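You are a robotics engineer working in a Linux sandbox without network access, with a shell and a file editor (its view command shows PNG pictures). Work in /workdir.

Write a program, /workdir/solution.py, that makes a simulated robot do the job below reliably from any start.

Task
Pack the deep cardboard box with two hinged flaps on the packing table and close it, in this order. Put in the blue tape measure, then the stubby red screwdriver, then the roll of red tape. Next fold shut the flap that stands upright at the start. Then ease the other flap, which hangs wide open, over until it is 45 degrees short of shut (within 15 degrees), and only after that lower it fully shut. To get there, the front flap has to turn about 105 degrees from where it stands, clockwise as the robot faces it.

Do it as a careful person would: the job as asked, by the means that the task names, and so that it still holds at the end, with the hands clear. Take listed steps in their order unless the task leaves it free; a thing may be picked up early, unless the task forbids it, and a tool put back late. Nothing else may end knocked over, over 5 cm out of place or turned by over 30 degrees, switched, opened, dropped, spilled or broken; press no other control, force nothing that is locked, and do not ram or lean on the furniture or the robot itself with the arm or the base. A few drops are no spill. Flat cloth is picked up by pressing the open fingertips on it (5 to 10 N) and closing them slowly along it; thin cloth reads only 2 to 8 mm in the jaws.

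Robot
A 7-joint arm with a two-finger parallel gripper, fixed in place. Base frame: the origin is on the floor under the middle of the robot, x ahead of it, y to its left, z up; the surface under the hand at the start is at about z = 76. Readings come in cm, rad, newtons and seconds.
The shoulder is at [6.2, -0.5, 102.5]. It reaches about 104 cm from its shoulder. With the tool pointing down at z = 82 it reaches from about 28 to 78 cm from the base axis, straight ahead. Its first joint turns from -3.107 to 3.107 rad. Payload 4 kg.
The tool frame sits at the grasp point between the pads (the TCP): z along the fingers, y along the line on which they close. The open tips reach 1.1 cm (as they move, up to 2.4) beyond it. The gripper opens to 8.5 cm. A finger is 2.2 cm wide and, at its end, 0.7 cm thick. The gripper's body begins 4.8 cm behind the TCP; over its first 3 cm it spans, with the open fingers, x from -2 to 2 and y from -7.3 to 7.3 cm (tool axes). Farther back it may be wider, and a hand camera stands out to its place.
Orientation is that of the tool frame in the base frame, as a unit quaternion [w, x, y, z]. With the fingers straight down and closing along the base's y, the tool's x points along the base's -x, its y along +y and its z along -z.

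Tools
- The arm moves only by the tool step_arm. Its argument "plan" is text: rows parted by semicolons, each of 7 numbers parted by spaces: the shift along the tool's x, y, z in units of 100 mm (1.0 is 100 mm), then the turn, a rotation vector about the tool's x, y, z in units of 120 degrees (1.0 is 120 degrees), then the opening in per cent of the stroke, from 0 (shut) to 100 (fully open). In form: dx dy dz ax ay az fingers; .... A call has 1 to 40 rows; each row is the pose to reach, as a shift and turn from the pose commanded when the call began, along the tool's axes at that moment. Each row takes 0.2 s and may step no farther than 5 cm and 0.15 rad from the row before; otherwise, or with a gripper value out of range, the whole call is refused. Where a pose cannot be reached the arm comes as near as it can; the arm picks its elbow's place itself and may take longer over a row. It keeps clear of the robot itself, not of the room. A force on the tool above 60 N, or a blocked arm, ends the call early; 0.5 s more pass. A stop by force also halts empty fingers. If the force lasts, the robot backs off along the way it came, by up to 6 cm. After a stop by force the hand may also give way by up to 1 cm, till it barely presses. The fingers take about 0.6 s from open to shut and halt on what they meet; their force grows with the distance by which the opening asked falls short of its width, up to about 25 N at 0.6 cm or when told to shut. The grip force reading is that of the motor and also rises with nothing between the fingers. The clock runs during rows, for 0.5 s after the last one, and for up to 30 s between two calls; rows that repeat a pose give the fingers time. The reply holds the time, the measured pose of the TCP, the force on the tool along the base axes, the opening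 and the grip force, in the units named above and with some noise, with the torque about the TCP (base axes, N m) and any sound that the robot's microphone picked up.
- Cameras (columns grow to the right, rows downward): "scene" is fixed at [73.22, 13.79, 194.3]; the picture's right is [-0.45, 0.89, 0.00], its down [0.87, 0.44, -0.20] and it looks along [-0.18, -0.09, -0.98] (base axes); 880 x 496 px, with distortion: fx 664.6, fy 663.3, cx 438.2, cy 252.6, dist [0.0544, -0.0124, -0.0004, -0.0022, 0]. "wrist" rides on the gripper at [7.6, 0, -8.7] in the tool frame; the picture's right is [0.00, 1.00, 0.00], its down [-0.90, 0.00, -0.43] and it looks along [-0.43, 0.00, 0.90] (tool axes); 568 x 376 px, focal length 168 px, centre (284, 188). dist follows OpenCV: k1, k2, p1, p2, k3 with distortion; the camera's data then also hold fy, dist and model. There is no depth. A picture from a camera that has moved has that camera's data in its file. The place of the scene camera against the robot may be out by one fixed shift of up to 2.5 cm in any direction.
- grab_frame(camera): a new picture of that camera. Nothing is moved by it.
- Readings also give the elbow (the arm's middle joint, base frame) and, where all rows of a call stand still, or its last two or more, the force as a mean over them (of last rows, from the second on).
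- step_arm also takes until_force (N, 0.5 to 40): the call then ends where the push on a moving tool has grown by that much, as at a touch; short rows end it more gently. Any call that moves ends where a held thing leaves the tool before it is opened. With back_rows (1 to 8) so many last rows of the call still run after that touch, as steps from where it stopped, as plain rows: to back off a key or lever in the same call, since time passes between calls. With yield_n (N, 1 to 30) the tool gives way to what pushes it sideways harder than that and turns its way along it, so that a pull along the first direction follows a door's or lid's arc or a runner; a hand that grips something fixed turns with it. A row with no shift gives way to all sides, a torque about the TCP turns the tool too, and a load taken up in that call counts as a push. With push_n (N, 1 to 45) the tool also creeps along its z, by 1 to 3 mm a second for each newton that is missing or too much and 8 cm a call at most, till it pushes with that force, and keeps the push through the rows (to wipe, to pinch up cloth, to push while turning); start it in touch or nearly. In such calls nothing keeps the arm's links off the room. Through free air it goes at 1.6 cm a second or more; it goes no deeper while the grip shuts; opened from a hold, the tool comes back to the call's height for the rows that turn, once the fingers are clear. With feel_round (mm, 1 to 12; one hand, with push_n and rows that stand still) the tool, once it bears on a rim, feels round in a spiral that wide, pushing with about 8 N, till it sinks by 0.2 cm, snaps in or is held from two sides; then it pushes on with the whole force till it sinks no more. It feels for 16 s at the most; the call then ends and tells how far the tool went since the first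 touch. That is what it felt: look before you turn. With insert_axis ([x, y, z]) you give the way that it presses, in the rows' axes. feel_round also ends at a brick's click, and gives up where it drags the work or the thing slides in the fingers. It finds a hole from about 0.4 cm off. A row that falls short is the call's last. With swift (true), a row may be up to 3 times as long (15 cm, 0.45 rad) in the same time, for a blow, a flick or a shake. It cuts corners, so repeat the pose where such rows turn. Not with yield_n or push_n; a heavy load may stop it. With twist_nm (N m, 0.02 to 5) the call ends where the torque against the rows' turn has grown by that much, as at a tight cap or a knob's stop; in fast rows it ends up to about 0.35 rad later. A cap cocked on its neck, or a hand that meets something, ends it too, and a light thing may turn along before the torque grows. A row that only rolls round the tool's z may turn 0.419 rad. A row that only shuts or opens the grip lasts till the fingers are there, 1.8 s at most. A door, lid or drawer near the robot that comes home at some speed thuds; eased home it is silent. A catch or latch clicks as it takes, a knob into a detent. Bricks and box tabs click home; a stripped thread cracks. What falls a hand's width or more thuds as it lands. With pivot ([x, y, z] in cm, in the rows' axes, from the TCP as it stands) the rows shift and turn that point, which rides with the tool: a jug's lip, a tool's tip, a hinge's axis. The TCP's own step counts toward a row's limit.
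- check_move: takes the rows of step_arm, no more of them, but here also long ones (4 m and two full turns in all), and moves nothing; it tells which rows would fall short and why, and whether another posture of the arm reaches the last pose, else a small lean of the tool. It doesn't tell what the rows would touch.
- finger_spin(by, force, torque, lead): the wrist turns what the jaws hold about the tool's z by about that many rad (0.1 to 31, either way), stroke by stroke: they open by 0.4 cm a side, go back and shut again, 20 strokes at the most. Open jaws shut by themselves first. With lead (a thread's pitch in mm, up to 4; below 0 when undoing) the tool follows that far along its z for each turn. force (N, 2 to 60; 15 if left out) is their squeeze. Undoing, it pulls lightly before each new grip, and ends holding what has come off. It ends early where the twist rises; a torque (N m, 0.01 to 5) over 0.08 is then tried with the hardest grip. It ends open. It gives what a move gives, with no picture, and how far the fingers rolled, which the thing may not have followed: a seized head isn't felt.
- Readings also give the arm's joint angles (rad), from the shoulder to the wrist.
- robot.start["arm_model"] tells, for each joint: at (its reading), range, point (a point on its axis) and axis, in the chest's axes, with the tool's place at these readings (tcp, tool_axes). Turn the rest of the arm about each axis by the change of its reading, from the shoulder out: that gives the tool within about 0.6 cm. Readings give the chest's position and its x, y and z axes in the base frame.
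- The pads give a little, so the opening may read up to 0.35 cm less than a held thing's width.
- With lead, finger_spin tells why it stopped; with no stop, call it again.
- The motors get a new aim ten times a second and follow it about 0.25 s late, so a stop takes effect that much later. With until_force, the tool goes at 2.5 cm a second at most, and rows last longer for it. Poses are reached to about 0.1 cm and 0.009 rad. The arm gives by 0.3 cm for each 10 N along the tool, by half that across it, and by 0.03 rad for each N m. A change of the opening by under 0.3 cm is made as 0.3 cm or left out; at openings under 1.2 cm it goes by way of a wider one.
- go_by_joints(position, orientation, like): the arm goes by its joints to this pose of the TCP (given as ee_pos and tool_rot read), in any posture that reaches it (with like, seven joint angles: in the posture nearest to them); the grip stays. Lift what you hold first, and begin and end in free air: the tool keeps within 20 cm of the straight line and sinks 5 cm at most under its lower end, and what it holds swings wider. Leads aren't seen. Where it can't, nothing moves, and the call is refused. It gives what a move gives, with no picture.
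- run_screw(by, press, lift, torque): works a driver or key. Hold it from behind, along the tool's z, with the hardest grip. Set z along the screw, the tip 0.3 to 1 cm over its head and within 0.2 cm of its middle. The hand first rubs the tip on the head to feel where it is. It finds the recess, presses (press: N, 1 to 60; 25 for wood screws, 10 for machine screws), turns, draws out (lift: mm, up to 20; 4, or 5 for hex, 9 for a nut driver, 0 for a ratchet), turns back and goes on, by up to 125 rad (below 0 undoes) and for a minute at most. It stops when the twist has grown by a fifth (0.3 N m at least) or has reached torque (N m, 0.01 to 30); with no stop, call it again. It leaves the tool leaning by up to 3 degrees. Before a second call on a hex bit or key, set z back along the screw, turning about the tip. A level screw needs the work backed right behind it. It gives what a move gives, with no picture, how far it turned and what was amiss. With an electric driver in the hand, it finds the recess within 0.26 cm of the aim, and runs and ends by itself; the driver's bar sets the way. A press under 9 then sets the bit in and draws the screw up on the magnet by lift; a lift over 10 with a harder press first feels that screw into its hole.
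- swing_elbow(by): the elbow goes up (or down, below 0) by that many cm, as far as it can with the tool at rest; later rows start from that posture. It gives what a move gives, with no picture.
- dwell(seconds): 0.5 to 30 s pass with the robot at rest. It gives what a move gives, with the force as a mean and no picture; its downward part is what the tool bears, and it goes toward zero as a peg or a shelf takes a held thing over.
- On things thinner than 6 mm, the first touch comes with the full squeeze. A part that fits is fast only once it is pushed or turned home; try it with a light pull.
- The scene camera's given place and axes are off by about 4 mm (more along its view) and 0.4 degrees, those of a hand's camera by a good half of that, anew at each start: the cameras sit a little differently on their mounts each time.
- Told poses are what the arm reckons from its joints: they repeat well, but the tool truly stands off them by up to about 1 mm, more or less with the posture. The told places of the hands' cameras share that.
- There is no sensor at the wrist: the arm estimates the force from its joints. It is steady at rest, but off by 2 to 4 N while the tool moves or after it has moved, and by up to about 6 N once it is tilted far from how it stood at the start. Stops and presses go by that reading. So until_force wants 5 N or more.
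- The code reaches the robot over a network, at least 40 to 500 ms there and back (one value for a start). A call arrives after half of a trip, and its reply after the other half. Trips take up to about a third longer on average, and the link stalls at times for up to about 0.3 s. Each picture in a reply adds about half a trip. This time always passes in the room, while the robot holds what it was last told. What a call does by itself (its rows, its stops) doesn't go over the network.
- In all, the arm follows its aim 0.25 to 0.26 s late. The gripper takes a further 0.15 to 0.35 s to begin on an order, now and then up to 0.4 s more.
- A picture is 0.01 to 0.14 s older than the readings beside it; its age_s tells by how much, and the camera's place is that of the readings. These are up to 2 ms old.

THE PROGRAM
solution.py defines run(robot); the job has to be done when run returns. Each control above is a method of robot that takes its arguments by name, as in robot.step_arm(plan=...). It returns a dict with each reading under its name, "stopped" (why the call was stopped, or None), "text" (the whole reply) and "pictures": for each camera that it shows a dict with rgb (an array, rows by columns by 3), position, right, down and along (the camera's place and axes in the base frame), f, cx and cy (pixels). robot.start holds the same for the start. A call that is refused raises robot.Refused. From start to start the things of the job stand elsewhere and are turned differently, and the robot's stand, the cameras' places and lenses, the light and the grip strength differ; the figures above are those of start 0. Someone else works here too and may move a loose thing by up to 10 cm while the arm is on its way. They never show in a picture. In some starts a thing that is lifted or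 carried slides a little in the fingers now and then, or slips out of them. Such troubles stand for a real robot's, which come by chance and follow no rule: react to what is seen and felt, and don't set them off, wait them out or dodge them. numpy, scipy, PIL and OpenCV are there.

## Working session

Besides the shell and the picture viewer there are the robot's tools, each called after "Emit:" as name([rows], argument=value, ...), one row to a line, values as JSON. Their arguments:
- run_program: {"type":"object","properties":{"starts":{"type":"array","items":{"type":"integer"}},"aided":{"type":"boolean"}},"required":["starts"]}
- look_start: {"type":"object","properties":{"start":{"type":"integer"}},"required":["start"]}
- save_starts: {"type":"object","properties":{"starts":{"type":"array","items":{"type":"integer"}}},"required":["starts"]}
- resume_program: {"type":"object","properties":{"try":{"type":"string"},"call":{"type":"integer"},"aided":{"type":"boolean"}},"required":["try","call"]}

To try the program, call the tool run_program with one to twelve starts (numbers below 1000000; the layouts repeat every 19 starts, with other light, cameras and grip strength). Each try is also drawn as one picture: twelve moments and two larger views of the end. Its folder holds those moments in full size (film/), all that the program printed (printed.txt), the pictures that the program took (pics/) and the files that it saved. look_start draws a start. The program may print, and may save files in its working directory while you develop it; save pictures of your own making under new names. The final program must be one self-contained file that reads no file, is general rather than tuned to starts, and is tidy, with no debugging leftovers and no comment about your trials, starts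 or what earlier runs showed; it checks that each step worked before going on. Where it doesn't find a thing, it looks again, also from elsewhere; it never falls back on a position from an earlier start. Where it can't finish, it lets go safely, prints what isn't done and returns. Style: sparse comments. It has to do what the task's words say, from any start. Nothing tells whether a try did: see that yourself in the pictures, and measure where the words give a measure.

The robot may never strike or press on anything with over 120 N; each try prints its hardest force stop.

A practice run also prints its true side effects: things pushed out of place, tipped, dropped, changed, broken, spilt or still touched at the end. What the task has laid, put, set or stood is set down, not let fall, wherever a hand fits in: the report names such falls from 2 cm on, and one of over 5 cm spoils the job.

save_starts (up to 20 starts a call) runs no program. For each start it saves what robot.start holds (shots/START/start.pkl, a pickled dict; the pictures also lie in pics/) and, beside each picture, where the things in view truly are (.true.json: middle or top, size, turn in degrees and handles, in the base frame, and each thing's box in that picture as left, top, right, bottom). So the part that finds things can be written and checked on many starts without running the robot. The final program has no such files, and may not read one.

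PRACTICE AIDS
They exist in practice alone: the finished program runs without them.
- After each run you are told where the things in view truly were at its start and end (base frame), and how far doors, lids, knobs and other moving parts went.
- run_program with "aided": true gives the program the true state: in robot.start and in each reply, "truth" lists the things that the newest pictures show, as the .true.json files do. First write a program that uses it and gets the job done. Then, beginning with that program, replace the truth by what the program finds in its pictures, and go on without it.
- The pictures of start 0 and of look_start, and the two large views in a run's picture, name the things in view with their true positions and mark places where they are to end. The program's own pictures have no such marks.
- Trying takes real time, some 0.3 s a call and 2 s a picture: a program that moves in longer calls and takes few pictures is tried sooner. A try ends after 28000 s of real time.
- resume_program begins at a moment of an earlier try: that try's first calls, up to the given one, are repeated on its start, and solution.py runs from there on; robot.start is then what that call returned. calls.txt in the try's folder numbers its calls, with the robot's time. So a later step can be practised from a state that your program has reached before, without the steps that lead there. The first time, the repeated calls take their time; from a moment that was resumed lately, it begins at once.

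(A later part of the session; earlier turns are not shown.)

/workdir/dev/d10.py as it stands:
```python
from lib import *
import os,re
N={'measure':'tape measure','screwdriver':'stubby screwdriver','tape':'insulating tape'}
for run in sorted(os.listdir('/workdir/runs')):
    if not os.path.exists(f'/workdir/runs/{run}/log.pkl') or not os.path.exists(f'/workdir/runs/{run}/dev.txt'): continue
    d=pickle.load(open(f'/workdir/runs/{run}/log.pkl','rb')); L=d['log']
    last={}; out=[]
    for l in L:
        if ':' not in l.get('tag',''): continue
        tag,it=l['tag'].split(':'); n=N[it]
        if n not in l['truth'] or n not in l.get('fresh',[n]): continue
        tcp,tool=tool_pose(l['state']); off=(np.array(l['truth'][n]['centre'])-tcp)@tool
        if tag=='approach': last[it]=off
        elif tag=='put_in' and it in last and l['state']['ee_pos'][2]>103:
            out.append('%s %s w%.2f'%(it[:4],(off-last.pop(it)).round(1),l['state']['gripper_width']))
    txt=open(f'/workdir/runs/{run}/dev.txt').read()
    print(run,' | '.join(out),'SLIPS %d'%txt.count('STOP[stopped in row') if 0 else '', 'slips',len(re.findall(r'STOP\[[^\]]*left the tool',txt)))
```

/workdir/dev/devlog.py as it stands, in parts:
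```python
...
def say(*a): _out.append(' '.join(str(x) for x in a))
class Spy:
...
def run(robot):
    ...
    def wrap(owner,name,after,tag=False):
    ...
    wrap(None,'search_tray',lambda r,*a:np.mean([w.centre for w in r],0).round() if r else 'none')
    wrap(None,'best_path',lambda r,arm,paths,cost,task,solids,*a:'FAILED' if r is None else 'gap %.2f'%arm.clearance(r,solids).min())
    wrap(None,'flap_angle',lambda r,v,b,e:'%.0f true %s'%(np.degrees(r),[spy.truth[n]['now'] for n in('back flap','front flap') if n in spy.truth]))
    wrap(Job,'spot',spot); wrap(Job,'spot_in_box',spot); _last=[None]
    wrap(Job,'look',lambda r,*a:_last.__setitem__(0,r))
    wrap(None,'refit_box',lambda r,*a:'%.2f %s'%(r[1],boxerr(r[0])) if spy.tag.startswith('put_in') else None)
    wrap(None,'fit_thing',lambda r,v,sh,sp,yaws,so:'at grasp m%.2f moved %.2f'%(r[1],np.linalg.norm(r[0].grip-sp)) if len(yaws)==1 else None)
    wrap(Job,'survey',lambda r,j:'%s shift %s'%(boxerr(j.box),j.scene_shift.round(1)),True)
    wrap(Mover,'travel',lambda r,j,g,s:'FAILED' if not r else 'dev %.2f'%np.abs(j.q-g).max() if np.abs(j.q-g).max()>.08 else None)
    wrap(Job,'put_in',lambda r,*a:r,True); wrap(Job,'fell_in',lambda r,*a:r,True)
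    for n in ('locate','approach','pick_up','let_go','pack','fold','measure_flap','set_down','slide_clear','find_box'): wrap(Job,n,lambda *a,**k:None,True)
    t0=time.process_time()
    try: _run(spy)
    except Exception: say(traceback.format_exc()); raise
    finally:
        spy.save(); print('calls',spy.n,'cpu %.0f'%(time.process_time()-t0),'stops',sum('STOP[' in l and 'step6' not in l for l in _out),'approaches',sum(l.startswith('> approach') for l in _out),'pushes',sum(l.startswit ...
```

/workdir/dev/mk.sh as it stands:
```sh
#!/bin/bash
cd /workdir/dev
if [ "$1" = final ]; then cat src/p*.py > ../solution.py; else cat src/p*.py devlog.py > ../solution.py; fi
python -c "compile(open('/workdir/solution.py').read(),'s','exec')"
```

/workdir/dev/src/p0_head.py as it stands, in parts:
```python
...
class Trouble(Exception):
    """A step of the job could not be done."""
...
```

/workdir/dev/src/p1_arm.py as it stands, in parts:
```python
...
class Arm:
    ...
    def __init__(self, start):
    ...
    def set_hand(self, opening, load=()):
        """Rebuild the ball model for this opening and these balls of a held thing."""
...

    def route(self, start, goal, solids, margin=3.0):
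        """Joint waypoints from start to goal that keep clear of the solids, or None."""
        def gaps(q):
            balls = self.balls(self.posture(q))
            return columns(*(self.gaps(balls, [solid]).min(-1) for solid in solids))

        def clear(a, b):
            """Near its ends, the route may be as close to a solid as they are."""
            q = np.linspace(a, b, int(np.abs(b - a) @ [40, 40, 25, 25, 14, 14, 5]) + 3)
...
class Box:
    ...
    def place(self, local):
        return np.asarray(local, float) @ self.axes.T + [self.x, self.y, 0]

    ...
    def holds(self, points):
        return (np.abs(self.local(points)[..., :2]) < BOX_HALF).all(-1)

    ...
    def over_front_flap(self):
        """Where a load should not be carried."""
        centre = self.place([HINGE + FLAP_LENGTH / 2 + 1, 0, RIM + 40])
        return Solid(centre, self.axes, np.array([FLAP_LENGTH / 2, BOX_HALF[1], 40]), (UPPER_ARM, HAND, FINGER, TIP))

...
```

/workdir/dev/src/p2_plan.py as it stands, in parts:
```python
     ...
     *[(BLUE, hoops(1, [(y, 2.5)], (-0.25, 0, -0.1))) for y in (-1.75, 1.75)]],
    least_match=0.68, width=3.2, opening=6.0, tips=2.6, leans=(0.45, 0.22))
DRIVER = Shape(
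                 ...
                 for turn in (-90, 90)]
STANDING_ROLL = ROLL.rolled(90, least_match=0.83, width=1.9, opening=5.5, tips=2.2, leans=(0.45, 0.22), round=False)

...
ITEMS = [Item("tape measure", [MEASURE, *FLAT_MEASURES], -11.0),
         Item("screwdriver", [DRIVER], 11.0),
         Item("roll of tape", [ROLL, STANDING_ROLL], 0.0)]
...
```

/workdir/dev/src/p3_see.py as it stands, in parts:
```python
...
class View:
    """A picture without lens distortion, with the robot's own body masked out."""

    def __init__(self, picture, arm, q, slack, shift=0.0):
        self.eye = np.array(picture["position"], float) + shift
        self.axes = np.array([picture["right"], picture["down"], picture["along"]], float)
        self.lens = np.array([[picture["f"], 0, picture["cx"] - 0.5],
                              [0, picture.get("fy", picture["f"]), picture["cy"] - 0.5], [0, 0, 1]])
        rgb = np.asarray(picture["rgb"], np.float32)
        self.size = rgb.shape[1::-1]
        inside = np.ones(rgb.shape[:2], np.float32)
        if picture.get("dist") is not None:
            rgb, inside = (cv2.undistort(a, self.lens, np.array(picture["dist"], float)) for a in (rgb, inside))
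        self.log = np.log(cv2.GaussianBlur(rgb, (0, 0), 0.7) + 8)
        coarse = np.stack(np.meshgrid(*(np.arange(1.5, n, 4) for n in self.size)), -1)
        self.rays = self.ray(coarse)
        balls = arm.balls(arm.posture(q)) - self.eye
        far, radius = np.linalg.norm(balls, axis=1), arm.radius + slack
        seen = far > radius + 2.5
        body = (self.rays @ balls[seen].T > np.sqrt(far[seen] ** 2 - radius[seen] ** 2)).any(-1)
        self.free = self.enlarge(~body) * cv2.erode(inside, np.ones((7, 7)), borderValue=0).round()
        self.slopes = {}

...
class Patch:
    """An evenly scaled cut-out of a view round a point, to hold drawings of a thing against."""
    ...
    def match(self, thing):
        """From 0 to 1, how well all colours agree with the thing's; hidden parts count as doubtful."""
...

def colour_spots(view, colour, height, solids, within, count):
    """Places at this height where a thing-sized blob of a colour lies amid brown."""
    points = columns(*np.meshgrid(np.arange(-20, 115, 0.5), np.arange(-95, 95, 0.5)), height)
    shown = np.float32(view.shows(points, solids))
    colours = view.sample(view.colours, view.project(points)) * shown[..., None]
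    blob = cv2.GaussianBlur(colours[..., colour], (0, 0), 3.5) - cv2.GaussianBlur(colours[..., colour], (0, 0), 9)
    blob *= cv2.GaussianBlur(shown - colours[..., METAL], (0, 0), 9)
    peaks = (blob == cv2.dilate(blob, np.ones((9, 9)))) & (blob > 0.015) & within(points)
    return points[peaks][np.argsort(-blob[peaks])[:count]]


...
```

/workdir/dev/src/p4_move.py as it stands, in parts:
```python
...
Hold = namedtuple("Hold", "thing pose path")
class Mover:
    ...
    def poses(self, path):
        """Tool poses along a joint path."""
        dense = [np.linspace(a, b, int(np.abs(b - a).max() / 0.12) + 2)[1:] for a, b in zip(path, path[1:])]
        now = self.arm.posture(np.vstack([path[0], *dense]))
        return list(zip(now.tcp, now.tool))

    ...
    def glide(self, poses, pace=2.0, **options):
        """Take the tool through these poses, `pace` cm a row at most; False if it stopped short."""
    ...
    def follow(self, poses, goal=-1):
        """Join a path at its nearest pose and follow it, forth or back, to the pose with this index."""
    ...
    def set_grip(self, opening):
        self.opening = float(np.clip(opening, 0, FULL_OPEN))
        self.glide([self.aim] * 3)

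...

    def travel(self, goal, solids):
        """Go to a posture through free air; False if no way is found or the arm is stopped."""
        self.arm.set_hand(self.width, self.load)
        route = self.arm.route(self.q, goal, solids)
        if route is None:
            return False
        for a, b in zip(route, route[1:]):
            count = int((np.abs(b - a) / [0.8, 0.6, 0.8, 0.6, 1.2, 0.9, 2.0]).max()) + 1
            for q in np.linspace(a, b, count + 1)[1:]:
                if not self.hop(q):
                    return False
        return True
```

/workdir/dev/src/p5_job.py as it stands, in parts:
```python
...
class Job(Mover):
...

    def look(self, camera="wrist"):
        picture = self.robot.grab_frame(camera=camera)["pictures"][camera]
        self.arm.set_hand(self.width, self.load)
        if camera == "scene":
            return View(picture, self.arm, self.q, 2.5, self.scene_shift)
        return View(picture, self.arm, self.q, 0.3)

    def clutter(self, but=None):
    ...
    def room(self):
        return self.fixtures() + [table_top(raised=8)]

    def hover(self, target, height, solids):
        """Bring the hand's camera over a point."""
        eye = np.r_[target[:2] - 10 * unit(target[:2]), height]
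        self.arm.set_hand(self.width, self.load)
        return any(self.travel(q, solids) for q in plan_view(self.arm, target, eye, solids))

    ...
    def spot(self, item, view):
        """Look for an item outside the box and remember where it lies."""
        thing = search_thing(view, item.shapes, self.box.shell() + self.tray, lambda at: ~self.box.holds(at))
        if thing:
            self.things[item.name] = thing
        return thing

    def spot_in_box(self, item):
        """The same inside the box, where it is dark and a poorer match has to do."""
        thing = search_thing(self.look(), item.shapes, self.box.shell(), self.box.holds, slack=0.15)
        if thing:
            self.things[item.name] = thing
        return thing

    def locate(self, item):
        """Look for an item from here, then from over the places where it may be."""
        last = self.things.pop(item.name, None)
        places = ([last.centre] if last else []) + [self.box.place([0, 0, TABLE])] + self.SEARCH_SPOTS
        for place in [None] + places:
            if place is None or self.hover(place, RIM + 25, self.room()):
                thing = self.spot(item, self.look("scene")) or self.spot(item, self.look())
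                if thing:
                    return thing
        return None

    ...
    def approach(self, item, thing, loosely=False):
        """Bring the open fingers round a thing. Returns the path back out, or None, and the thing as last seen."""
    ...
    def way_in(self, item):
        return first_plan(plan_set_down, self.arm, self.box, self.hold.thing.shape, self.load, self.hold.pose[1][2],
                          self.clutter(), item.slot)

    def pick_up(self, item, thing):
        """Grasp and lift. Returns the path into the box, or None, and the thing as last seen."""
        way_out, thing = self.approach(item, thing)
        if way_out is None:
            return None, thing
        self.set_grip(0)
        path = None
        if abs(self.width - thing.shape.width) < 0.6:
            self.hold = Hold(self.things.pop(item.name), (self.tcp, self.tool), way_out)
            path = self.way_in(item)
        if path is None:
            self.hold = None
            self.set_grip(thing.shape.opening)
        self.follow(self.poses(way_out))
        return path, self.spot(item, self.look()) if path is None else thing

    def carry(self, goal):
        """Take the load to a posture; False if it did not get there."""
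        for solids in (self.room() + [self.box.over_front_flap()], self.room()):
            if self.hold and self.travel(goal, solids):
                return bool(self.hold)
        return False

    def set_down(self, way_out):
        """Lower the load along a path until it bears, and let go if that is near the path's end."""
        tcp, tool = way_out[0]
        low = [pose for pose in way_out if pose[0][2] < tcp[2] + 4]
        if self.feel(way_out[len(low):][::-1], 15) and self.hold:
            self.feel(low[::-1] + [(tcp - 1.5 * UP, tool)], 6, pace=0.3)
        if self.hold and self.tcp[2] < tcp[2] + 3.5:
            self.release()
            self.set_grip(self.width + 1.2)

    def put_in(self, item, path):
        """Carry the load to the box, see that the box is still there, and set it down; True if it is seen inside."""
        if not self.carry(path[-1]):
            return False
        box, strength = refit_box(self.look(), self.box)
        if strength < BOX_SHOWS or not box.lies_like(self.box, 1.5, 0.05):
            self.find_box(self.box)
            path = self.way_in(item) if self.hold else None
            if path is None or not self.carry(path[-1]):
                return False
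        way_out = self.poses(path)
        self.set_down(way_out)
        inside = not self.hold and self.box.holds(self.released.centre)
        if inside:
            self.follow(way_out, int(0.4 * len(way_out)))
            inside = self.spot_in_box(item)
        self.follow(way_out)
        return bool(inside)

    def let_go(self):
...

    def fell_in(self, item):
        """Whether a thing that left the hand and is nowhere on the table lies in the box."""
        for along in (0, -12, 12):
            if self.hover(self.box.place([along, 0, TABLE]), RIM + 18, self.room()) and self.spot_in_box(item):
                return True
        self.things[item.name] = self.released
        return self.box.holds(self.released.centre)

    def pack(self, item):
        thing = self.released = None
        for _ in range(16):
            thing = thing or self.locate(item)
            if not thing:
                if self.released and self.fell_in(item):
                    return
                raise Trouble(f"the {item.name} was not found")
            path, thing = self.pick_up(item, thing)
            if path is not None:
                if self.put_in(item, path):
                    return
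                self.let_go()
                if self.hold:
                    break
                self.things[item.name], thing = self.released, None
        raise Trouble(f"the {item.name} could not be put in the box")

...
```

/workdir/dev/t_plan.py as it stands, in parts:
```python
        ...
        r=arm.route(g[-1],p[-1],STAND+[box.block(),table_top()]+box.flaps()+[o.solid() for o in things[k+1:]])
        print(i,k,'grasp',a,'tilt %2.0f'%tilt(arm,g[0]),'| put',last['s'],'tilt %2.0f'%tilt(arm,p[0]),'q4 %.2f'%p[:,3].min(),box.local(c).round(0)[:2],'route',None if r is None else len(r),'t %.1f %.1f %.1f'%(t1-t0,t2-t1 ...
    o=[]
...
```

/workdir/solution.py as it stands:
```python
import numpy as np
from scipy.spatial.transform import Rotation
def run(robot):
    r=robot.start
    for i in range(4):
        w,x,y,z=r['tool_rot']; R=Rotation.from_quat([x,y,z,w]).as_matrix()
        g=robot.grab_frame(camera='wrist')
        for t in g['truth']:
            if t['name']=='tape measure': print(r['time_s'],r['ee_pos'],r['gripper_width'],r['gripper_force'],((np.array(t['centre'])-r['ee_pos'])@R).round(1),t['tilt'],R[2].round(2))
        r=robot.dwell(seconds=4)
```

```bash
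cd /workdir/dev; cp -r src src_v2; python - <<'E'
import re
def sub(f,a,b):
    s=open(f).read(); assert s.count(a)==1,(f,a,s.count(a)); open(f,'w').write(s.replace(a,b))
sub('src/p2_plan.py','least_match=0.68, width=3.2, opening=6.0, tips=2.6,','least_match=0.68, width=3.2, opening=6.0, tips=0.9,')
sub('src/p2_plan.py','width=1.9, opening=5.5, tips=2.2,','width=1.9, opening=5.5, tips=1.0,')
sub('src/p3_see.py','''def colour_spots(''','''def depth_in_hand(view, thing, along):
    """How far a held thing shows to be shifted along the fingers."""
    patch, shifts = Patch(view, thing.grip, []), np.arange(-2, 6, 0.2)
    return max(shifts, key=lambda shift: patch.match(replace(thing, centre=thing.centre + shift * along)))


def colour_spots(''')
f='src/p5_job.py'
sub(f,'''    def look(self, camera="wrist"):
        picture = self.robot.grab_frame(camera=camera)["pictures"][camera]
        self.arm.set_hand(self.width, self.load)
        if camera == "scene":
            return View(picture, self.arm, self.q, 2.5, self.scene_shift)
        return View(picture, self.arm, self.q, 0.3)
''','''    def picture(self, camera="wrist"):
        return self.robot.grab_frame(camera=camera)["pictures"][camera]

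    def look(self, camera="wrist"):
        self.arm.set_hand(self.width, self.load)
        if camera == "scene":
            return View(self.picture(camera), self.arm, self.q, 2.5, self.scene_shift)
        return View(self.picture(), self.arm, self.q)
''')
sub('src/p3_see.py','def __init__(self, picture, arm, q, slack, shift=0.0):','def __init__(self, picture, arm, q, slack=0.3, shift=0.0):')
sub(f,'''    def pick_up(self, item, thing):
        """Grasp and lift. Returns the path into the box, or None, and the thing as last seen."""
        way_out, thing = self.approach(item, thing)
        if way_out is None:
            return None, thing
        self.set_grip(0)
        path = None
        if abs(self.width - thing.shape.width) < 0.6:
            self.hold = Hold(self.things.pop(item.name), (self.tcp, self.tool), way_out)
            path = self.way_in(item)
        if path is None:
            self.hold = None
            self.set_grip(thing.shape.opening)
        self.follow(self.poses(way_out))
        return path, self.spot(item, self.look()) if path is None else thing

    def carry(self, goal):
        """Take the load to a posture; False if it did not get there."""
        for solids in (self.room() + [self.box.over_front_flap()], self.room()):
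            if self.hold and self.travel(goal, solids):
                return bool(self.hold)
        return False
''','''    def grasp(self, item, thing):
        """Take hold of a thing. Returns the path into the box, or None, and the thing as last seen."""
        way_out, thing = self.approach(item, thing)
        if way_out is None:
            return None, thing
        self.set_grip(0)
        if abs(self.width - thing.shape.width) < 0.6:
            self.hold = Hold(self.things.pop(item.name), (self.tcp, self.tool), way_out)
            path = self.way_in(item)
            if path is not None:
                return path, thing
        self.hold = None
        self.set_grip(thing.shape.opening)
        self.follow(self.poses(way_out))
        return None, self.spot(item, self.look())

    def lift(self):
        """Lift the load; False if it fell or slid in the fingers."""
        hold, q, before = self.hold, self.q, self.picture()
        self.follow(self.poses(hold.path))
        after = {**before, "rgb": self.picture()["rgb"]}  # as if the hand had not moved
        self.arm.set_hand(self.width)
        low, high = (depth_in_hand(View(p, self.arm, q), hold.thing, hold.pose[1][:, 2]) for p in (before, after))
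        return bool(self.hold) and high - low < 0.5 + 0.2 * hold.thing.shape.half[2]

    def carry(self, goal):
        """Take the load to a posture; False if it did not get there."""
        for solids, margin in ((self.room() + [self.box.over_front_flap()], 5.0), (self.room(), 3.0)):
            if self.hold and self.travel(goal, solids, margin):
                return bool(self.hold)
        return False
''')
sub('src/p4_move.py','def travel(self, goal, solids):','def travel(self, goal, solids, margin=3.0):')
sub('src/p4_move.py','self.arm.route(self.q, goal, solids)','self.arm.route(self.q, goal, solids, margin)')
sub('src/p1_arm.py','def route(self, start, goal, solids, margin=3.0):','def route(self, start, goal, solids, margin):')
sub(f,'''        """Lower the load along a path until it bears, and let go if that is near the path's end."""''','''        """Lower the load along a path until it bears, and let go if that is about where it should."""''')
sub(f,'''        if self.hold and self.tcp[2] < tcp[2] + 3.5:''','''        if self.hold and self.tcp[2] - tcp[2] < max(3.5, 2 * self.hold.thing.shape.half[2]):''')
sub(f,'''        inside = not self.hold and self.box.holds(self.released.centre)
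        if inside:
            self.follow(way_out, int(0.4 * len(way_out)))
            inside = self.spot_in_box(item)
        self.follow(way_out)
        return bool(inside)
''','''        inside = not self.hold and self.box.holds(self.released.centre)
        if inside:
            self.follow(way_out, int(0.4 * len(way_out)))
        seen = inside and self.spot_in_box(item)
        self.follow(way_out)
        return inside and bool(seen or self.search_in_box(item))
''')
sub(f,'''    def fell_in(self, item):
        """Whether a thing that left the hand and is nowhere on the table lies in the box."""
        for along in (0, -12, 12):
            if self.hover(self.box.place([along, 0, TABLE]), RIM + 18, self.room()) and self.spot_in_box(item):
                return True
        self.things[item.name] = self.released
        return self.box.holds(self.released.centre)

''','')
sub(f,'''    def locate(self, item):''','''    def search_in_box(self, item):
        return any(self.hover(self.box.place([along, 0, TABLE]), RIM + 18, self.room()) and self.spot_in_box(item)
                   for along in (0, -12, 12))

    def locate(self, item):''')
sub(f,'''                if self.released and self.fell_in(item):
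                    return
                raise Trouble(f"the {item.name} was not found")
            path, thing = self.pick_up(item, thing)
            if path is not None:
                if self.put_in(item, path):''','''                if self.released and (self.search_in_box(item) or self.box.holds(self.released.centre)):
                    return
                raise Trouble(f"the {item.name} was not found")
            path, thing = self.grasp(item, thing)
            if path is not None:
                if self.lift() and self.put_in(item, path):''')
d='devlog.py'
sub(d,"wrap(Job,'fell_in',lambda r,*a:r,True)","wrap(Job,'search_in_box',lambda r,*a:r,True); wrap(Job,'lift',lambda r,*a:r,True); wrap(None,'depth_in_hand',lambda r,*a:'%.1f'%r)")
sub(d,"'pick_up',","'grasp',")
sub(d,"lambda r,j,g,s:","lambda r,j,g,s,*m:")
E
cat > inj_measure_only.py <<'E'

del ITEMS[1:]
Job.fold=lambda *a:None
E
./mk.sh; cat inj_measure_only.py >> ../solution.py; cat t_sweep.py
```

```text
from lib import *
import lib,sys
_bp=best_path
last={}
def best_path(arm,paths,cost,task,solids,*least):
    r=_bp(arm,paths,cost,task,solids,*least)
    last['s']='  X ' if r is None else '%4.1f'%arm.clearance(r,solids).min()
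    return r
lib.best_path=best_path
s,T=load(0); arm=Arm(s)
for d in map(int,sys.argv[1:]):
    o=[]
    for rel in range(0,181,30):
        box=Box(6.2+d,0,np.radians(rel)); w=''
        for end,a,b in ((BACK,93,0),(FRONT,153,45),(FRONT,48,0)):
            plan_push(arm,box,end,np.radians(a),np.radians(b),STAND); w+=last['s']
            box=box.with_angle(end,np.radians(b))
        o.append(w)
    print(d,' |'.join(o))
```

Emit:
run_program(starts=[22,22,22,22,21,24,19], aided=true)

```text
start 22: the program ran to its end; ended at 83 s after 30 calls; force stops 0; side effects: none; picture: runs/019_start22/film.png
truly, at the start (base frame, cm): tape measure middle [47.8, 12.1, 79.3], turned 12.0 degrees; open cardboard box middle [71.3, 8.3, 89.5], turned -22.0 degrees; stubby screwdriver middle [33.0, -10.9, 77.6], turned -68.0 degrees; insulating tape middle [44.0, -8.5, 76.9], turned 131.0 degrees; back flap middle [78.8, 26.6, 112.6], turned to 90.0 degrees (shut 0.0, open 170.0); front flap middle [60.6, -17.8, 107.9], turned to 150.3 degrees (shut 0.0, open 170.0)
truly, at the end (base frame, cm): tape measure middle [74.1, 18.8, 79.7], turned -69.0 degrees; open cardboard box middle [71.3, 8.3, 89.5], turned -22.0 degrees; stubby screwdriver middle [33.0, -10.9, 77.6], turned -68.0 degrees; insulating tape middle [44.0, -8.5, 76.9], turned 131.0 degrees; back flap middle [78.8, 26.6, 112.6], turned to 90.0 degrees (shut 0.0, open 170.0); front flap middle [60.6, -17.8, 107.9], turned to 150.4 degrees (shut 0.0, open 170.0)
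truly, parts that move: back flap turns from 0 (shut) to 170 (open) degrees: 90 at the start, 90 to 90 on the way, 90 at the end; front flap turns from 0 (shut) to 170 (open) degrees: 150.3 at the start, 150.3 to 150.4 on the way, 150.4 at the end
The box is packed and shut.
calls 30 cpu 11 stops 0 approaches 1 pushes 0

start 21: the program ran to its end; ended at 90 s after 36 calls; force stops 0; side effects: none; picture: runs/019_start21/film.png
truly, at the start (base frame, cm): tape measure middle [53.2, 27.3, 79.3], turned 104.0 degrees; open cardboard box middle [75.1, 6.7, 89.5], turned -159.0 degrees; stubby screwdriver middle [44.1, 13.8, 77.6], turned -22.0 degrees; insulating tape middle [51.5, 2.3, 76.9], turned -179.0 degrees; back flap middle [82.2, -11.8, 112.6], turned to 90.0 degrees (shut 0.0, open 170.0); front flap middle [65.0, 33.1, 107.9], turned to 150.3 degrees (shut 0.0, open 170.0)
truly, at the end (base frame, cm): tape measure middle [76.7, -3.8, 79.7], turned -11.0 degrees; open cardboard box middle [75.1, 6.7, 89.5], turned -159.0 degrees; insulating tape middle [51.5, 2.3, 76.9], turned -179.0 degrees; back flap middle [82.2, -11.8, 112.6], turned to 90.0 degrees (shut 0.0, open 170.0); front flap middle [65.0, 33.1, 107.9], turned to 150.5 degrees (shut 0.0, open 170.0)
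truly, parts that move: back flap turns from 0 (shut) to 170 (open) degrees: 90 at the start, 90 to 90 on the way, 90 at the end; front flap turns from 0 (shut) to 170 (open) degrees: 150.3 at the start, 150.3 to 150.5 on the way, 150.5 at the end
The box is packed and shut.
calls 36 cpu 15 stops 0 approaches 1 pushes 0

start 24: the program ran to its end; ended at 80 s after 35 calls; force stops 0; side effects: none; picture: runs/019_start24/film.png
truly, at the start (base frame, cm): tape measure middle [78.7, 20.8, 79.3], turned 178.0 degrees; open cardboard box middle [70.0, -7.4, 89.5], turned 3.0 degrees; stubby screwdriver middle [47.8, 10.3, 77.6], turned 33.0 degrees; insulating tape middle [33.7, 4.8, 76.9], turned -143.0 degrees; back flap middle [69.0, 12.3, 112.6], turned to 90.0 degrees (shut 0.0, open 170.0); front flap middle [71.4, -35.6, 107.9], turned to 150.3 degrees (shut 0.0, open 170.0)
truly, at the end (base frame, cm): tape measure middle [66.2, 3.3, 79.7], turned 54.0 degrees; open cardboard box middle [70.0, -7.4, 89.5], turned 3.0 degrees; stubby screwdriver middle [47.8, 10.3, 77.6], turned 33.0 degrees; insulating tape middle [33.7, 4.8, 76.9], turned -143.0 degrees; back flap middle [69.0, 12.3, 112.6], turned to 90.0 degrees (shut 0.0, open 170.0); front flap middle [71.4, -35.6, 107.9], turned to 150.5 degrees (shut 0.0, open 170.0)
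truly, parts that move: back flap turns from 0 (shut) to 170 (open) degrees: 90 at the start, 90 to 90 on the way, 90 at the end; front flap turns from 0 (shut) to 170 (open) degrees: 150.3 at the start, 150.3 to 150.5 on the way, 150.5 at the end
The box is packed and shut.
calls 35 cpu 12 stops 0 approaches 1 pushes 0

start 19: the program ran to its end; ended at 86 s after 32 calls; force stops 0; side effects: none; picture: runs/019_start19/film.png
truly, at the start (base frame, cm): tape measure middle [47.8, 12.8, 79.3], turned 79.0 degrees; open cardboard box middle [75.5, 9.6, 89.5], turned -156.0 degrees; stubby screwdriver middle [33.1, 1.2, 77.6], turned 77.0 degrees; insulating tape middle [43.0, -16.1, 76.9], turned -177.0 degrees; back flap middle [83.6, -8.5, 112.6], turned to 90.0 degrees (shut 0.0, open 170.0); front flap middle [64.0, 35.4, 107.9], turned to 150.3 degrees (shut 0.0, open 170.0)
truly, at the end (base frame, cm): tape measure middle [78.3, -0.6, 79.7], turned 61.0 degrees; open cardboard box middle [75.5, 9.6, 89.5], turned -156.0 degrees; stubby screwdriver middle [33.1, 1.2, 77.6], turned 77.0 degrees; insulating tape middle [43.0, -16.1, 76.9], turned -177.0 degrees; back flap middle [83.6, -8.5, 112.6], turned to 90.0 degrees (shut 0.0, open 170.0); front flap middle [64.0, 35.4, 107.9], turned to 150.4 degrees (shut 0.0, open 170.0)
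truly, parts that move: back flap turns from 0 (shut) to 170 (open) degrees: 90 at the start, 90 to 90 on the way, 90 at the end; front flap turns from 0 (shut) to 170 (open) degrees: 150.3 at the start, 150.3 to 150.4 on the way, 150.4 at the end
The box is packed and shut.
calls 32 cpu 13 stops 0 approaches 1 pushes 0
```

```bash
cd /workdir/runs; for s in 22 21 24 19; do echo == $s; awk '/> grasp/{p=1} p' 019_start$s/dev.txt | grep -v "go_b.*dq 0.0[0-9] $" | grep -v "^spot \|picture" | cut -c1-130; done; cd ../dev; python d10.py | tail -4
```

```text
== 22
> grasp:measure
> approach:measure
best_path gap 3.64
  #7 step t22.0 [58.9, 4.95, 128.18] F[-1.3, -1.6, -1.5] w6.05 g0 
best_path gap 3.20
  #12 step10 t35.9 [47.71, 12.01, 79.28] F[0.9, -1.1, -1.3] w6.05 g0 
fit_thing at grasp m0.83 moved 0.05
  #14 step t38.6 [47.72, 12.02, 79.33] F[0.3, -0.5, -0.8] w3.39 g32 
best_path gap 2.74
> lift
  #16 step t42.4 [47.3, 11.92, 90.28] F[-0.4, -1.0, -4.3] w3.36 g32 
depth_in_hand 0.2
depth_in_hand -0.4
lift True
> put_in:measure
refit_box 0.49 err [-0.65 -0.22] -0.1deg
> set_down
  #23 step15 t64.6 [73.95, 18.55, 84.72] F[0.7, -0.1, -4.9] w3.36 g32 
  #24 step6 t69.8 [73.97, 18.82, 79.75] F[1.3, -0.8, -3.3] w3.36 g33 STOP[stopped in row 21: the force on the tool changed by as m
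  #25 step t70.9 [73.99, 18.8, 80.48] F[0.6, 0.7, -4.0] w3.36 g32 
  #26 step6 t73.1 [74.02, 18.82, 79.74] F[-0.9, -1.4, -3.9] w3.36 g33 STOP[stopped in row 7: the force on the tool changed by as m
  #27 step t75.0 [74.04, 18.82, 79.75] F[-0.4, -1.0, -2.4] w4.59 g0 
  #28 step t77.7 [75.68, 18.96, 90.19] F[1.3, 1.1, -2.3] w4.59 g0 
spot_in_box tape measure s0 m0.86 err 0.27 1deg true [74.1, 18.8, 79.7] tilt 1
  #30 step t82.5 [80.19, 18.63, 111.1] F[0.2, -0.7, -2.7] w4.59 g0 
put_in True
> fold (-1, 0, 5)
> fold (1, 45, 10)
> fold (1, 0, 5)
== 21
> grasp:measure
> approach:measure
best_path gap 2.24
  #11 step t27.2 [40.01, 20.61, 117.44] F[1.4, -1.9, 0.5] w6.05 g0 
best_path gap 2.38
  #17 step10 t41.4 [53.09, 27.82, 79.43] F[0.4, 0.5, 0.1] w6.02 g0 
fit_thing at grasp m0.88 moved 0.05
  #19 step t43.7 [53.07, 27.83, 79.55] F[0.6, 0.1, 2.1] w3.33 g31 
best_path gap 2.65
> lift
  #21 step t47.1 [51.91, 27.25, 90.4] F[-0.8, 0.7, -3.2] w3.33 g31 
depth_in_hand -0.2
depth_in_hand -0.2
lift True
> put_in:measure
refit_box 0.52 err [0.33 0.07] -0.3deg
> set_down
  #29 step15 t71.8 [77.2, -2.91, 84.94] F[1.1, -0.2, -0.6] w3.26 g32 
  #30 step6 t76.8 [77.2, -3.49, 79.94] F[0.0, -0.6, -0.2] w3.26 g31 STOP[stopped in row 21: the force on the tool changed by as mu
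  #31 step t77.8 [77.23, -3.41, 80.76] F[-0.4, 0.3, -2.3] w3.26 g31 
  #32 step6 t80.0 [77.24, -3.5, 79.95] F[-1.5, -1.6, 0.1] w3.26 g31 STOP[stopped in row 7: the force on the tool changed by as muc
  #33 step t81.8 [77.27, -3.53, 79.99] F[0.3, -2.6, 0.6] w4.48 g0 
  #34 step t84.5 [78.38, -3.49, 90.43] F[-0.9, -1.3, 1.0] w4.48 g0 
spot_in_box tape measure s0 m0.70 err 0.41 7deg true [76.7, -3.8, 79.7] tilt 1
  #36 step t89.5 [81.86, -3.27, 111.39] F[1.7, -0.7, 1.0] w4.48 g0 
put_in True
> fold (-1, 0, 5)
> fold (1, 45, 10)
> fold (1, 0, 5)
== 24
> grasp:measure
> approach:measure
best_path gap 2.00
  #7 step t18.8 [54.79, -5.99, 128.11] F[-1.4, -0.8, -1.2] w6.00 g0 
best_path gap 1.95
  #13 step10 t32.6 [78.57, 20.37, 79.66] F[-1.1, 0.5, -2.5] w6.00 g0 
fit_thing at grasp m0.88 moved 0.14
  #15 step t34.4 [78.58, 20.42, 79.88] F[-2.4, -1.3, -0.6] w3.19 g42 
best_path gap 2.77
> lift
  #17 step t37.3 [76.88, 21.33, 90.34] F[-2.5, -1.6, -5.0] w3.19 g41 
depth_in_hand 0.2
depth_in_hand 0.2
lift True
> put_in:measure
  #20 go_by_joints REFUSED it found no way there; nothing moved
refit_box 0.40 err [-1.14  0.26] 1.2deg
> set_down
  #26 step15 t62.4 [67.7, 3.03, 85.22] F[0.6, 1.3, -3.2] w3.19 g42 
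  #27 step6 t67.3 [66.81, 2.95, 80.28] F[-1.4, -0.8, -5.1] w3.19 g42 STOP[stopped in row 21: the force on the tool changed by as m
  #28 step t68.2 [66.94, 2.97, 81.07] F[-1.2, -0.4, -6.2] w3.19 g42 
  #29 step6 t70.1 [66.82, 2.95, 80.32] F[-1.7, 1.6, -4.6] w3.19 g41 STOP[stopped in row 7: the force on the tool changed by as muc
  #30 step t71.7 [66.82, 2.98, 80.35] F[-1.7, 2.4, -2.5] w4.37 g1 
  #31 step t74.1 [69.39, 2.99, 90.72] F[-0.6, -0.8, -1.1] w4.37 g0 
spot_in_box tape measure NONE true [66.2, 3.3, 79.7] tilt 1
  #33 step t78.2 [73.81, 3.07, 111.4] F[-0.3, -0.6, -3.3] w4.37 g0 
> search_in_box:measure
spot_in_box tape measure s0 m0.81 err 0.34 -5deg true [66.2, 3.3, 79.7] tilt 1
search_in_box True
put_in True
> fold (-1, 0, 5)
> fold (1, 45, 10)
> fold (1, 0, 5)
== 19
> grasp:measure
> approach:measure
best_path gap 5.23
  #8 step t24.6 [60.4, 8.34, 128.11] F[1.4, 0.8, -1.3] w6.01 g0 
best_path gap 5.23
  #13 step10 t39.0 [47.81, 12.71, 79.25] F[2.0, 0.4, -0.9] w6.01 g0 
fit_thing at grasp m0.92 moved 0.10
  #15 step t41.5 [47.82, 12.7, 79.3] F[2.0, 0.2, -0.8] w3.35 g24 
best_path gap 2.68
> lift
  #17 step t45.1 [47.63, 12.55, 90.31] F[-0.7, 0.6, -3.7] w3.35 g24 
depth_in_hand -0.2
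depth_in_hand -0.2
lift True
> put_in:measure
refit_box 0.49 err [-0.3   0.45] 0.4deg
> set_down
  #25 step15 t67.5 [77.99, -0.35, 84.69] F[0.3, 1.1, -2.6] w3.35 g24 
  #26 step6 t72.6 [78.06, -0.62, 79.73] F[-0.8, 0.3, -2.2] w3.35 g24 STOP[stopped in row 22: the force on the tool changed by as m
  #27 step t73.8 [78.12, -0.61, 80.41] F[0.7, 0.8, -3.3] w3.35 g24 
  #28 step6 t76.2 [78.17, -0.62, 79.76] F[1.4, 0.1, -2.9] w3.35 g24 STOP[stopped in row 7: the force on the tool changed by as muc
  #29 step t78.0 [78.19, -0.63, 79.76] F[1.9, -0.3, -1.8] w4.54 g0 
  #30 step t80.6 [79.44, -0.44, 90.08] F[1.4, 0.3, 1.8] w4.54 g0 
spot_in_box tape measure s0 m0.70 err 0.22 4deg true [78.3, -0.6, 79.7] tilt 1
  #32 step t85.9 [81.42, -0.54, 111.0] F[0.4, 0.6, -1.8] w4.54 g0 
put_in True
> fold (-1, 0, 5)
> fold (1, 45, 10)
> fold (1, 0, 5)
019_start19 meas [ 0.   0.1 -0. ] w3.35  slips 0
019_start21 meas [ 0.1  0.2 -0.2] w3.33  slips 0
019_start22 meas [-0.   0.1  0.1] w3.36  slips 0
019_start24 meas [0.  0.5 0.1] w3.19  slips 0
```

```bash
cd /workdir/dev; cat > inj_drop_lift.py <<'E'

_lift=Job.lift; _dropped=set()
def _drop_lift(self):
    ok=_lift(self)
    k=int(abs(self.hold.thing.shape.half.prod())) if self.hold else None
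    if ok and k not in _dropped:
        _dropped.add(k); say('INJECT drop')
        tcp,tool=self.aim
        self.glide([(tcp+4*UP,tool@Rotation.from_rotvec([0.25,0.15,0]).as_matrix())])
        self.set_grip(8.5); self.set_grip(0)
        return False
    return ok
Job.lift=_drop_lift
Job.fold=lambda *a:None
E
./mk.sh; cat inj_drop_lift.py >> ../solution.py
```

```text
(no output)
```

Emit:
run_program(starts=[30,31,32,33,34,35], aided=true)

```text
start 30: the program ran to its end; ended at 335 s after 138 calls; force stops 0; side effects: none; picture: runs/020_start30/film.png
truly, at the start (base frame, cm): tape measure middle [49.6, 17.0, 79.3], turned 90.0 degrees; open cardboard box middle [84.6, -10.0, 89.5], turned 175.0 degrees; stubby screwdriver middle [40.4, 25.0, 77.6], turned 81.0 degrees; insulating tape middle [47.3, -12.3, 76.9], turned -17.0 degrees; back flap middle [82.7, -29.7, 112.6], turned to 90.0 degrees (shut 0.0, open 170.0); front flap middle [87.3, 18.1, 107.9], turned to 150.3 degrees (shut 0.0, open 170.0)
truly, at the end (base frame, cm): tape measure middle [87.4, -18.2, 79.7], turned -96.0 degrees; open cardboard box middle [84.6, -10.0, 89.5], turned 174.0 degrees; stubby screwdriver middle [88.6, -0.5, 77.3], turned 83.0 degrees; insulating tape middle [86.5, -9.7, 77.3], turned -56.0 degrees; back flap middle [82.7, -29.7, 112.6], turned to 90.0 degrees (shut 0.0, open 170.0); front flap middle [87.3, 18.1, 107.9], turned to 150.7 degrees (shut 0.0, open 170.0)
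truly, parts that move: back flap turns from 0 (shut) to 170 (open) degrees: 90 at the start, 90 to 90 on the way, 90 at the end; front flap turns from 0 (shut) to 170 (open) degrees: 150.3 at the start, 150.3 to 150.7 on the way, 150.7 at the end
The box is packed and shut.
calls 138 cpu 36 stops 0 approaches 6 pushes 0

start 31: the program ran to its end; ended at 305 s after 129 calls; force stops 0; side effects: none; picture: runs/020_start31/film.png
truly, at the start (base frame, cm): tape measure middle [30.1, 40.2, 79.3], turned 53.0 degrees; open cardboard box middle [75.7, 6.5, 89.5], turned -176.0 degrees; stubby screwdriver middle [40.4, 24.8, 77.6], turned 112.0 degrees; insulating tape middle [55.9, 12.5, 76.9], turned 149.0 degrees; back flap middle [77.2, -13.3, 112.6], turned to 90.0 degrees (shut 0.0, open 170.0); front flap middle [73.5, 34.6, 107.9], turned to 150.3 degrees (shut 0.0, open 170.0)
truly, at the end (base frame, cm): tape measure middle [75.1, -4.4, 78.0], turned 46.0 degrees; open cardboard box middle [75.7, 6.5, 89.5], turned -176.0 degrees; stubby screwdriver middle [74.5, 17.0, 78.0], turned 41.0 degrees; insulating tape middle [74.0, 6.1, 77.3], turned -45.0 degrees; back flap middle [77.2, -13.3, 112.6], turned to 90.0 degrees (shut 0.0, open 170.0); front flap middle [73.5, 34.6, 107.9], turned to 150.6 degrees (shut 0.0, open 170.0)
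truly, parts that move: back flap turns from 0 (shut) to 170 (open) degrees: 90 at the start, 90 to 90 on the way, 90 at the end; front flap turns from 0 (shut) to 170 (open) degrees: 150.3 at the start, 150.3 to 150.6 on the way, 150.6 at the end
The box is packed and shut.
calls 129 cpu 32 stops 0 approaches 6 pushes 0

start 32: the program ran to its end; ended at 378 s after 176 calls; force stops 0; side effects: none; picture: runs/020_start32/film.png
truly, at the start (base frame, cm): tape measure middle [45.5, 66.0, 79.3], turned -158.0 degrees; open cardboard box middle [58.6, 22.8, 89.5], turned -90.0 degrees; stubby screwdriver middle [42.1, 52.7, 77.6], turned -104.0 degrees; insulating tape middle [33.3, 44.8, 76.9], turned 44.0 degrees; back flap middle [78.4, 23.0, 112.6], turned to 90.0 degrees (shut 0.0, open 170.0); front flap middle [30.4, 22.6, 107.9], turned to 150.3 degrees (shut 0.0, open 170.0)
truly, at the end (base frame, cm): tape measure middle [69.1, 22.3, 78.0], turned -125.0 degrees; open cardboard box middle [58.7, 22.8, 89.5], turned -90.0 degrees; stubby screwdriver middle [47.8, 22.5, 77.3], turned -34.0 degrees; insulating tape middle [58.5, 22.1, 77.3], turned 14.0 degrees; back flap middle [78.5, 23.0, 112.6], turned to 90.0 degrees (shut 0.0, open 170.0); front flap middle [31.3, 22.6, 109.2], turned to 141.1 degrees (shut 0.0, open 170.0)
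truly, parts that move: back flap turns from 0 (shut) to 170 (open) degrees: 90 at the start, 90 to 90 on the way, 90 at the end; front flap turns from 0 (shut) to 170 (open) degrees: 150.3 at the start, 141 to 150.3 on the way, 141.1 at the end
The box is packed and shut.
calls 176 cpu 50 stops 8 approaches 16 pushes 0

start 33: the program ran to its end; ended at 373 s after 190 calls; force stops 0; side effects: stubby screwdriver on the floor; picture: runs/020_start33/film.png
truly, at the start (base frame, cm): tape measure middle [38.0, 69.3, 79.3], turned -2.0 degrees; open cardboard box middle [50.8, 36.2, 89.5], turned -31.0 degrees; stubby screwdriver middle [25.6, 56.7, 77.6], turned -82.0 degrees; insulating tape middle [8.0, 60.4, 76.9], turned -91.0 degrees; back flap middle [60.9, 53.2, 112.6], turned to 90.0 degrees (shut 0.0, open 170.0); front flap middle [36.3, 12.0, 107.9], turned to 150.3 degrees (shut 0.0, open 170.0)
truly, at the end (base frame, cm): tape measure middle [57.2, 45.0, 78.0], turned 32.0 degrees; open cardboard box middle [50.8, 36.2, 89.5], turned -31.0 degrees; insulating tape middle [49.1, 37.1, 77.3], turned -169.0 degrees; back flap middle [60.9, 53.2, 112.6], turned to 90.0 degrees (shut 0.0, open 170.0); front flap middle [36.3, 12.0, 107.9], turned to 150.5 degrees (shut 0.0, open 170.0)
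truly, parts that move: back flap turns from 0 (shut) to 170 (open) degrees: 90 at the start, 90 to 90 on the way, 90 at the end; front flap turns from 0 (shut) to 170 (open) degrees: 150.3 at the start, 150.3 to 150.5 on the way, 150.5 at the end
The box is packed and shut.
calls 190 cpu 45 stops 3 approaches 8 pushes 0

start 34: the program ran to its end; ended at 329 s after 156 calls; force stops 0; side effects: none; picture: runs/020_start34/film.png
truly, at the start (base frame, cm): tape measure middle [46.3, 29.4, 79.3], turned -154.0 degrees; open cardboard box middle [77.7, 16.5, 89.5], turned 173.0 degrees; stubby screwdriver middle [50.4, -1.5, 77.6], turned 160.0 degrees; insulating tape middle [56.9, -20.1, 76.9], turned 40.0 degrees; back flap middle [75.4, -3.2, 112.6], turned to 90.0 degrees (shut 0.0, open 170.0); front flap middle [81.0, 44.5, 107.9], turned to 150.3 degrees (shut 0.0, open 170.0)
truly, at the end (base frame, cm): tape measure middle [75.6, 5.4, 78.0], turned -141.0 degrees; open cardboard box middle [77.7, 16.5, 89.5], turned 173.0 degrees; stubby screwdriver middle [79.5, 26.7, 77.3], turned 32.0 degrees; insulating tape middle [76.0, 16.2, 77.3], turned 91.0 degrees; back flap middle [75.4, -3.2, 112.6], turned to 90.0 degrees (shut 0.0, open 170.0); front flap middle [81.0, 44.5, 107.9], turned to 150.5 degrees (shut 0.0, open 170.0)
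truly, parts that move: back flap turns from 0 (shut) to 170 (open) degrees: 90 at the start, 90 to 90 on the way, 90 at the end; front flap turns from 0 (shut) to 170 (open) degrees: 150.3 at the start, 150.3 to 150.5 on the way, 150.5 at the end
The box is packed and shut.
calls 156 cpu 48 stops 0 approaches 11 pushes 0

start 35: the program ran to its end; ended at 372 s after 137 calls; force stops 0; side effects: none; picture: runs/020_start35/film.png
truly, at the start (base frame, cm): tape measure middle [35.9, -22.8, 79.3], turned 119.0 degrees; open cardboard box middle [71.7, -18.5, 89.5], turned 137.0 degrees; stubby screwdriver middle [34.0, -5.0, 77.6], turned -160.0 degrees; insulating tape middle [30.8, -33.9, 76.9], turned 88.0 degrees; back flap middle [58.2, -33.0, 112.6], turned to 90.0 degrees (shut 0.0, open 170.0); front flap middle [90.9, 2.1, 107.9], turned to 150.3 degrees (shut 0.0, open 170.0)
truly, at the end (base frame, cm): tape measure middle [63.5, -25.6, 78.0], turned -2.0 degrees; open cardboard box middle [71.7, -18.5, 89.5], turned 137.0 degrees; stubby screwdriver middle [78.9, -10.5, 77.8], turned 1.0 degrees; insulating tape middle [71.5, -18.3, 77.3], turned 145.0 degrees; back flap middle [58.2, -33.0, 112.6], turned to 90.0 degrees (shut 0.0, open 170.0); front flap middle [90.9, 2.2, 107.9], turned to 150.6 degrees (shut 0.0, open 170.0)
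truly, parts that move: back flap turns from 0 (shut) to 170 (open) degrees: 90 at the start, 90 to 90 on the way, 90 at the end; front flap turns from 0 (shut) to 170 (open) degrees: 150.3 at the start, 150.3 to 150.6 on the way, 150.6 at the end
The box is packed and shut.
calls 137 cpu 47 stops 3 approaches 8 pushes 0
```

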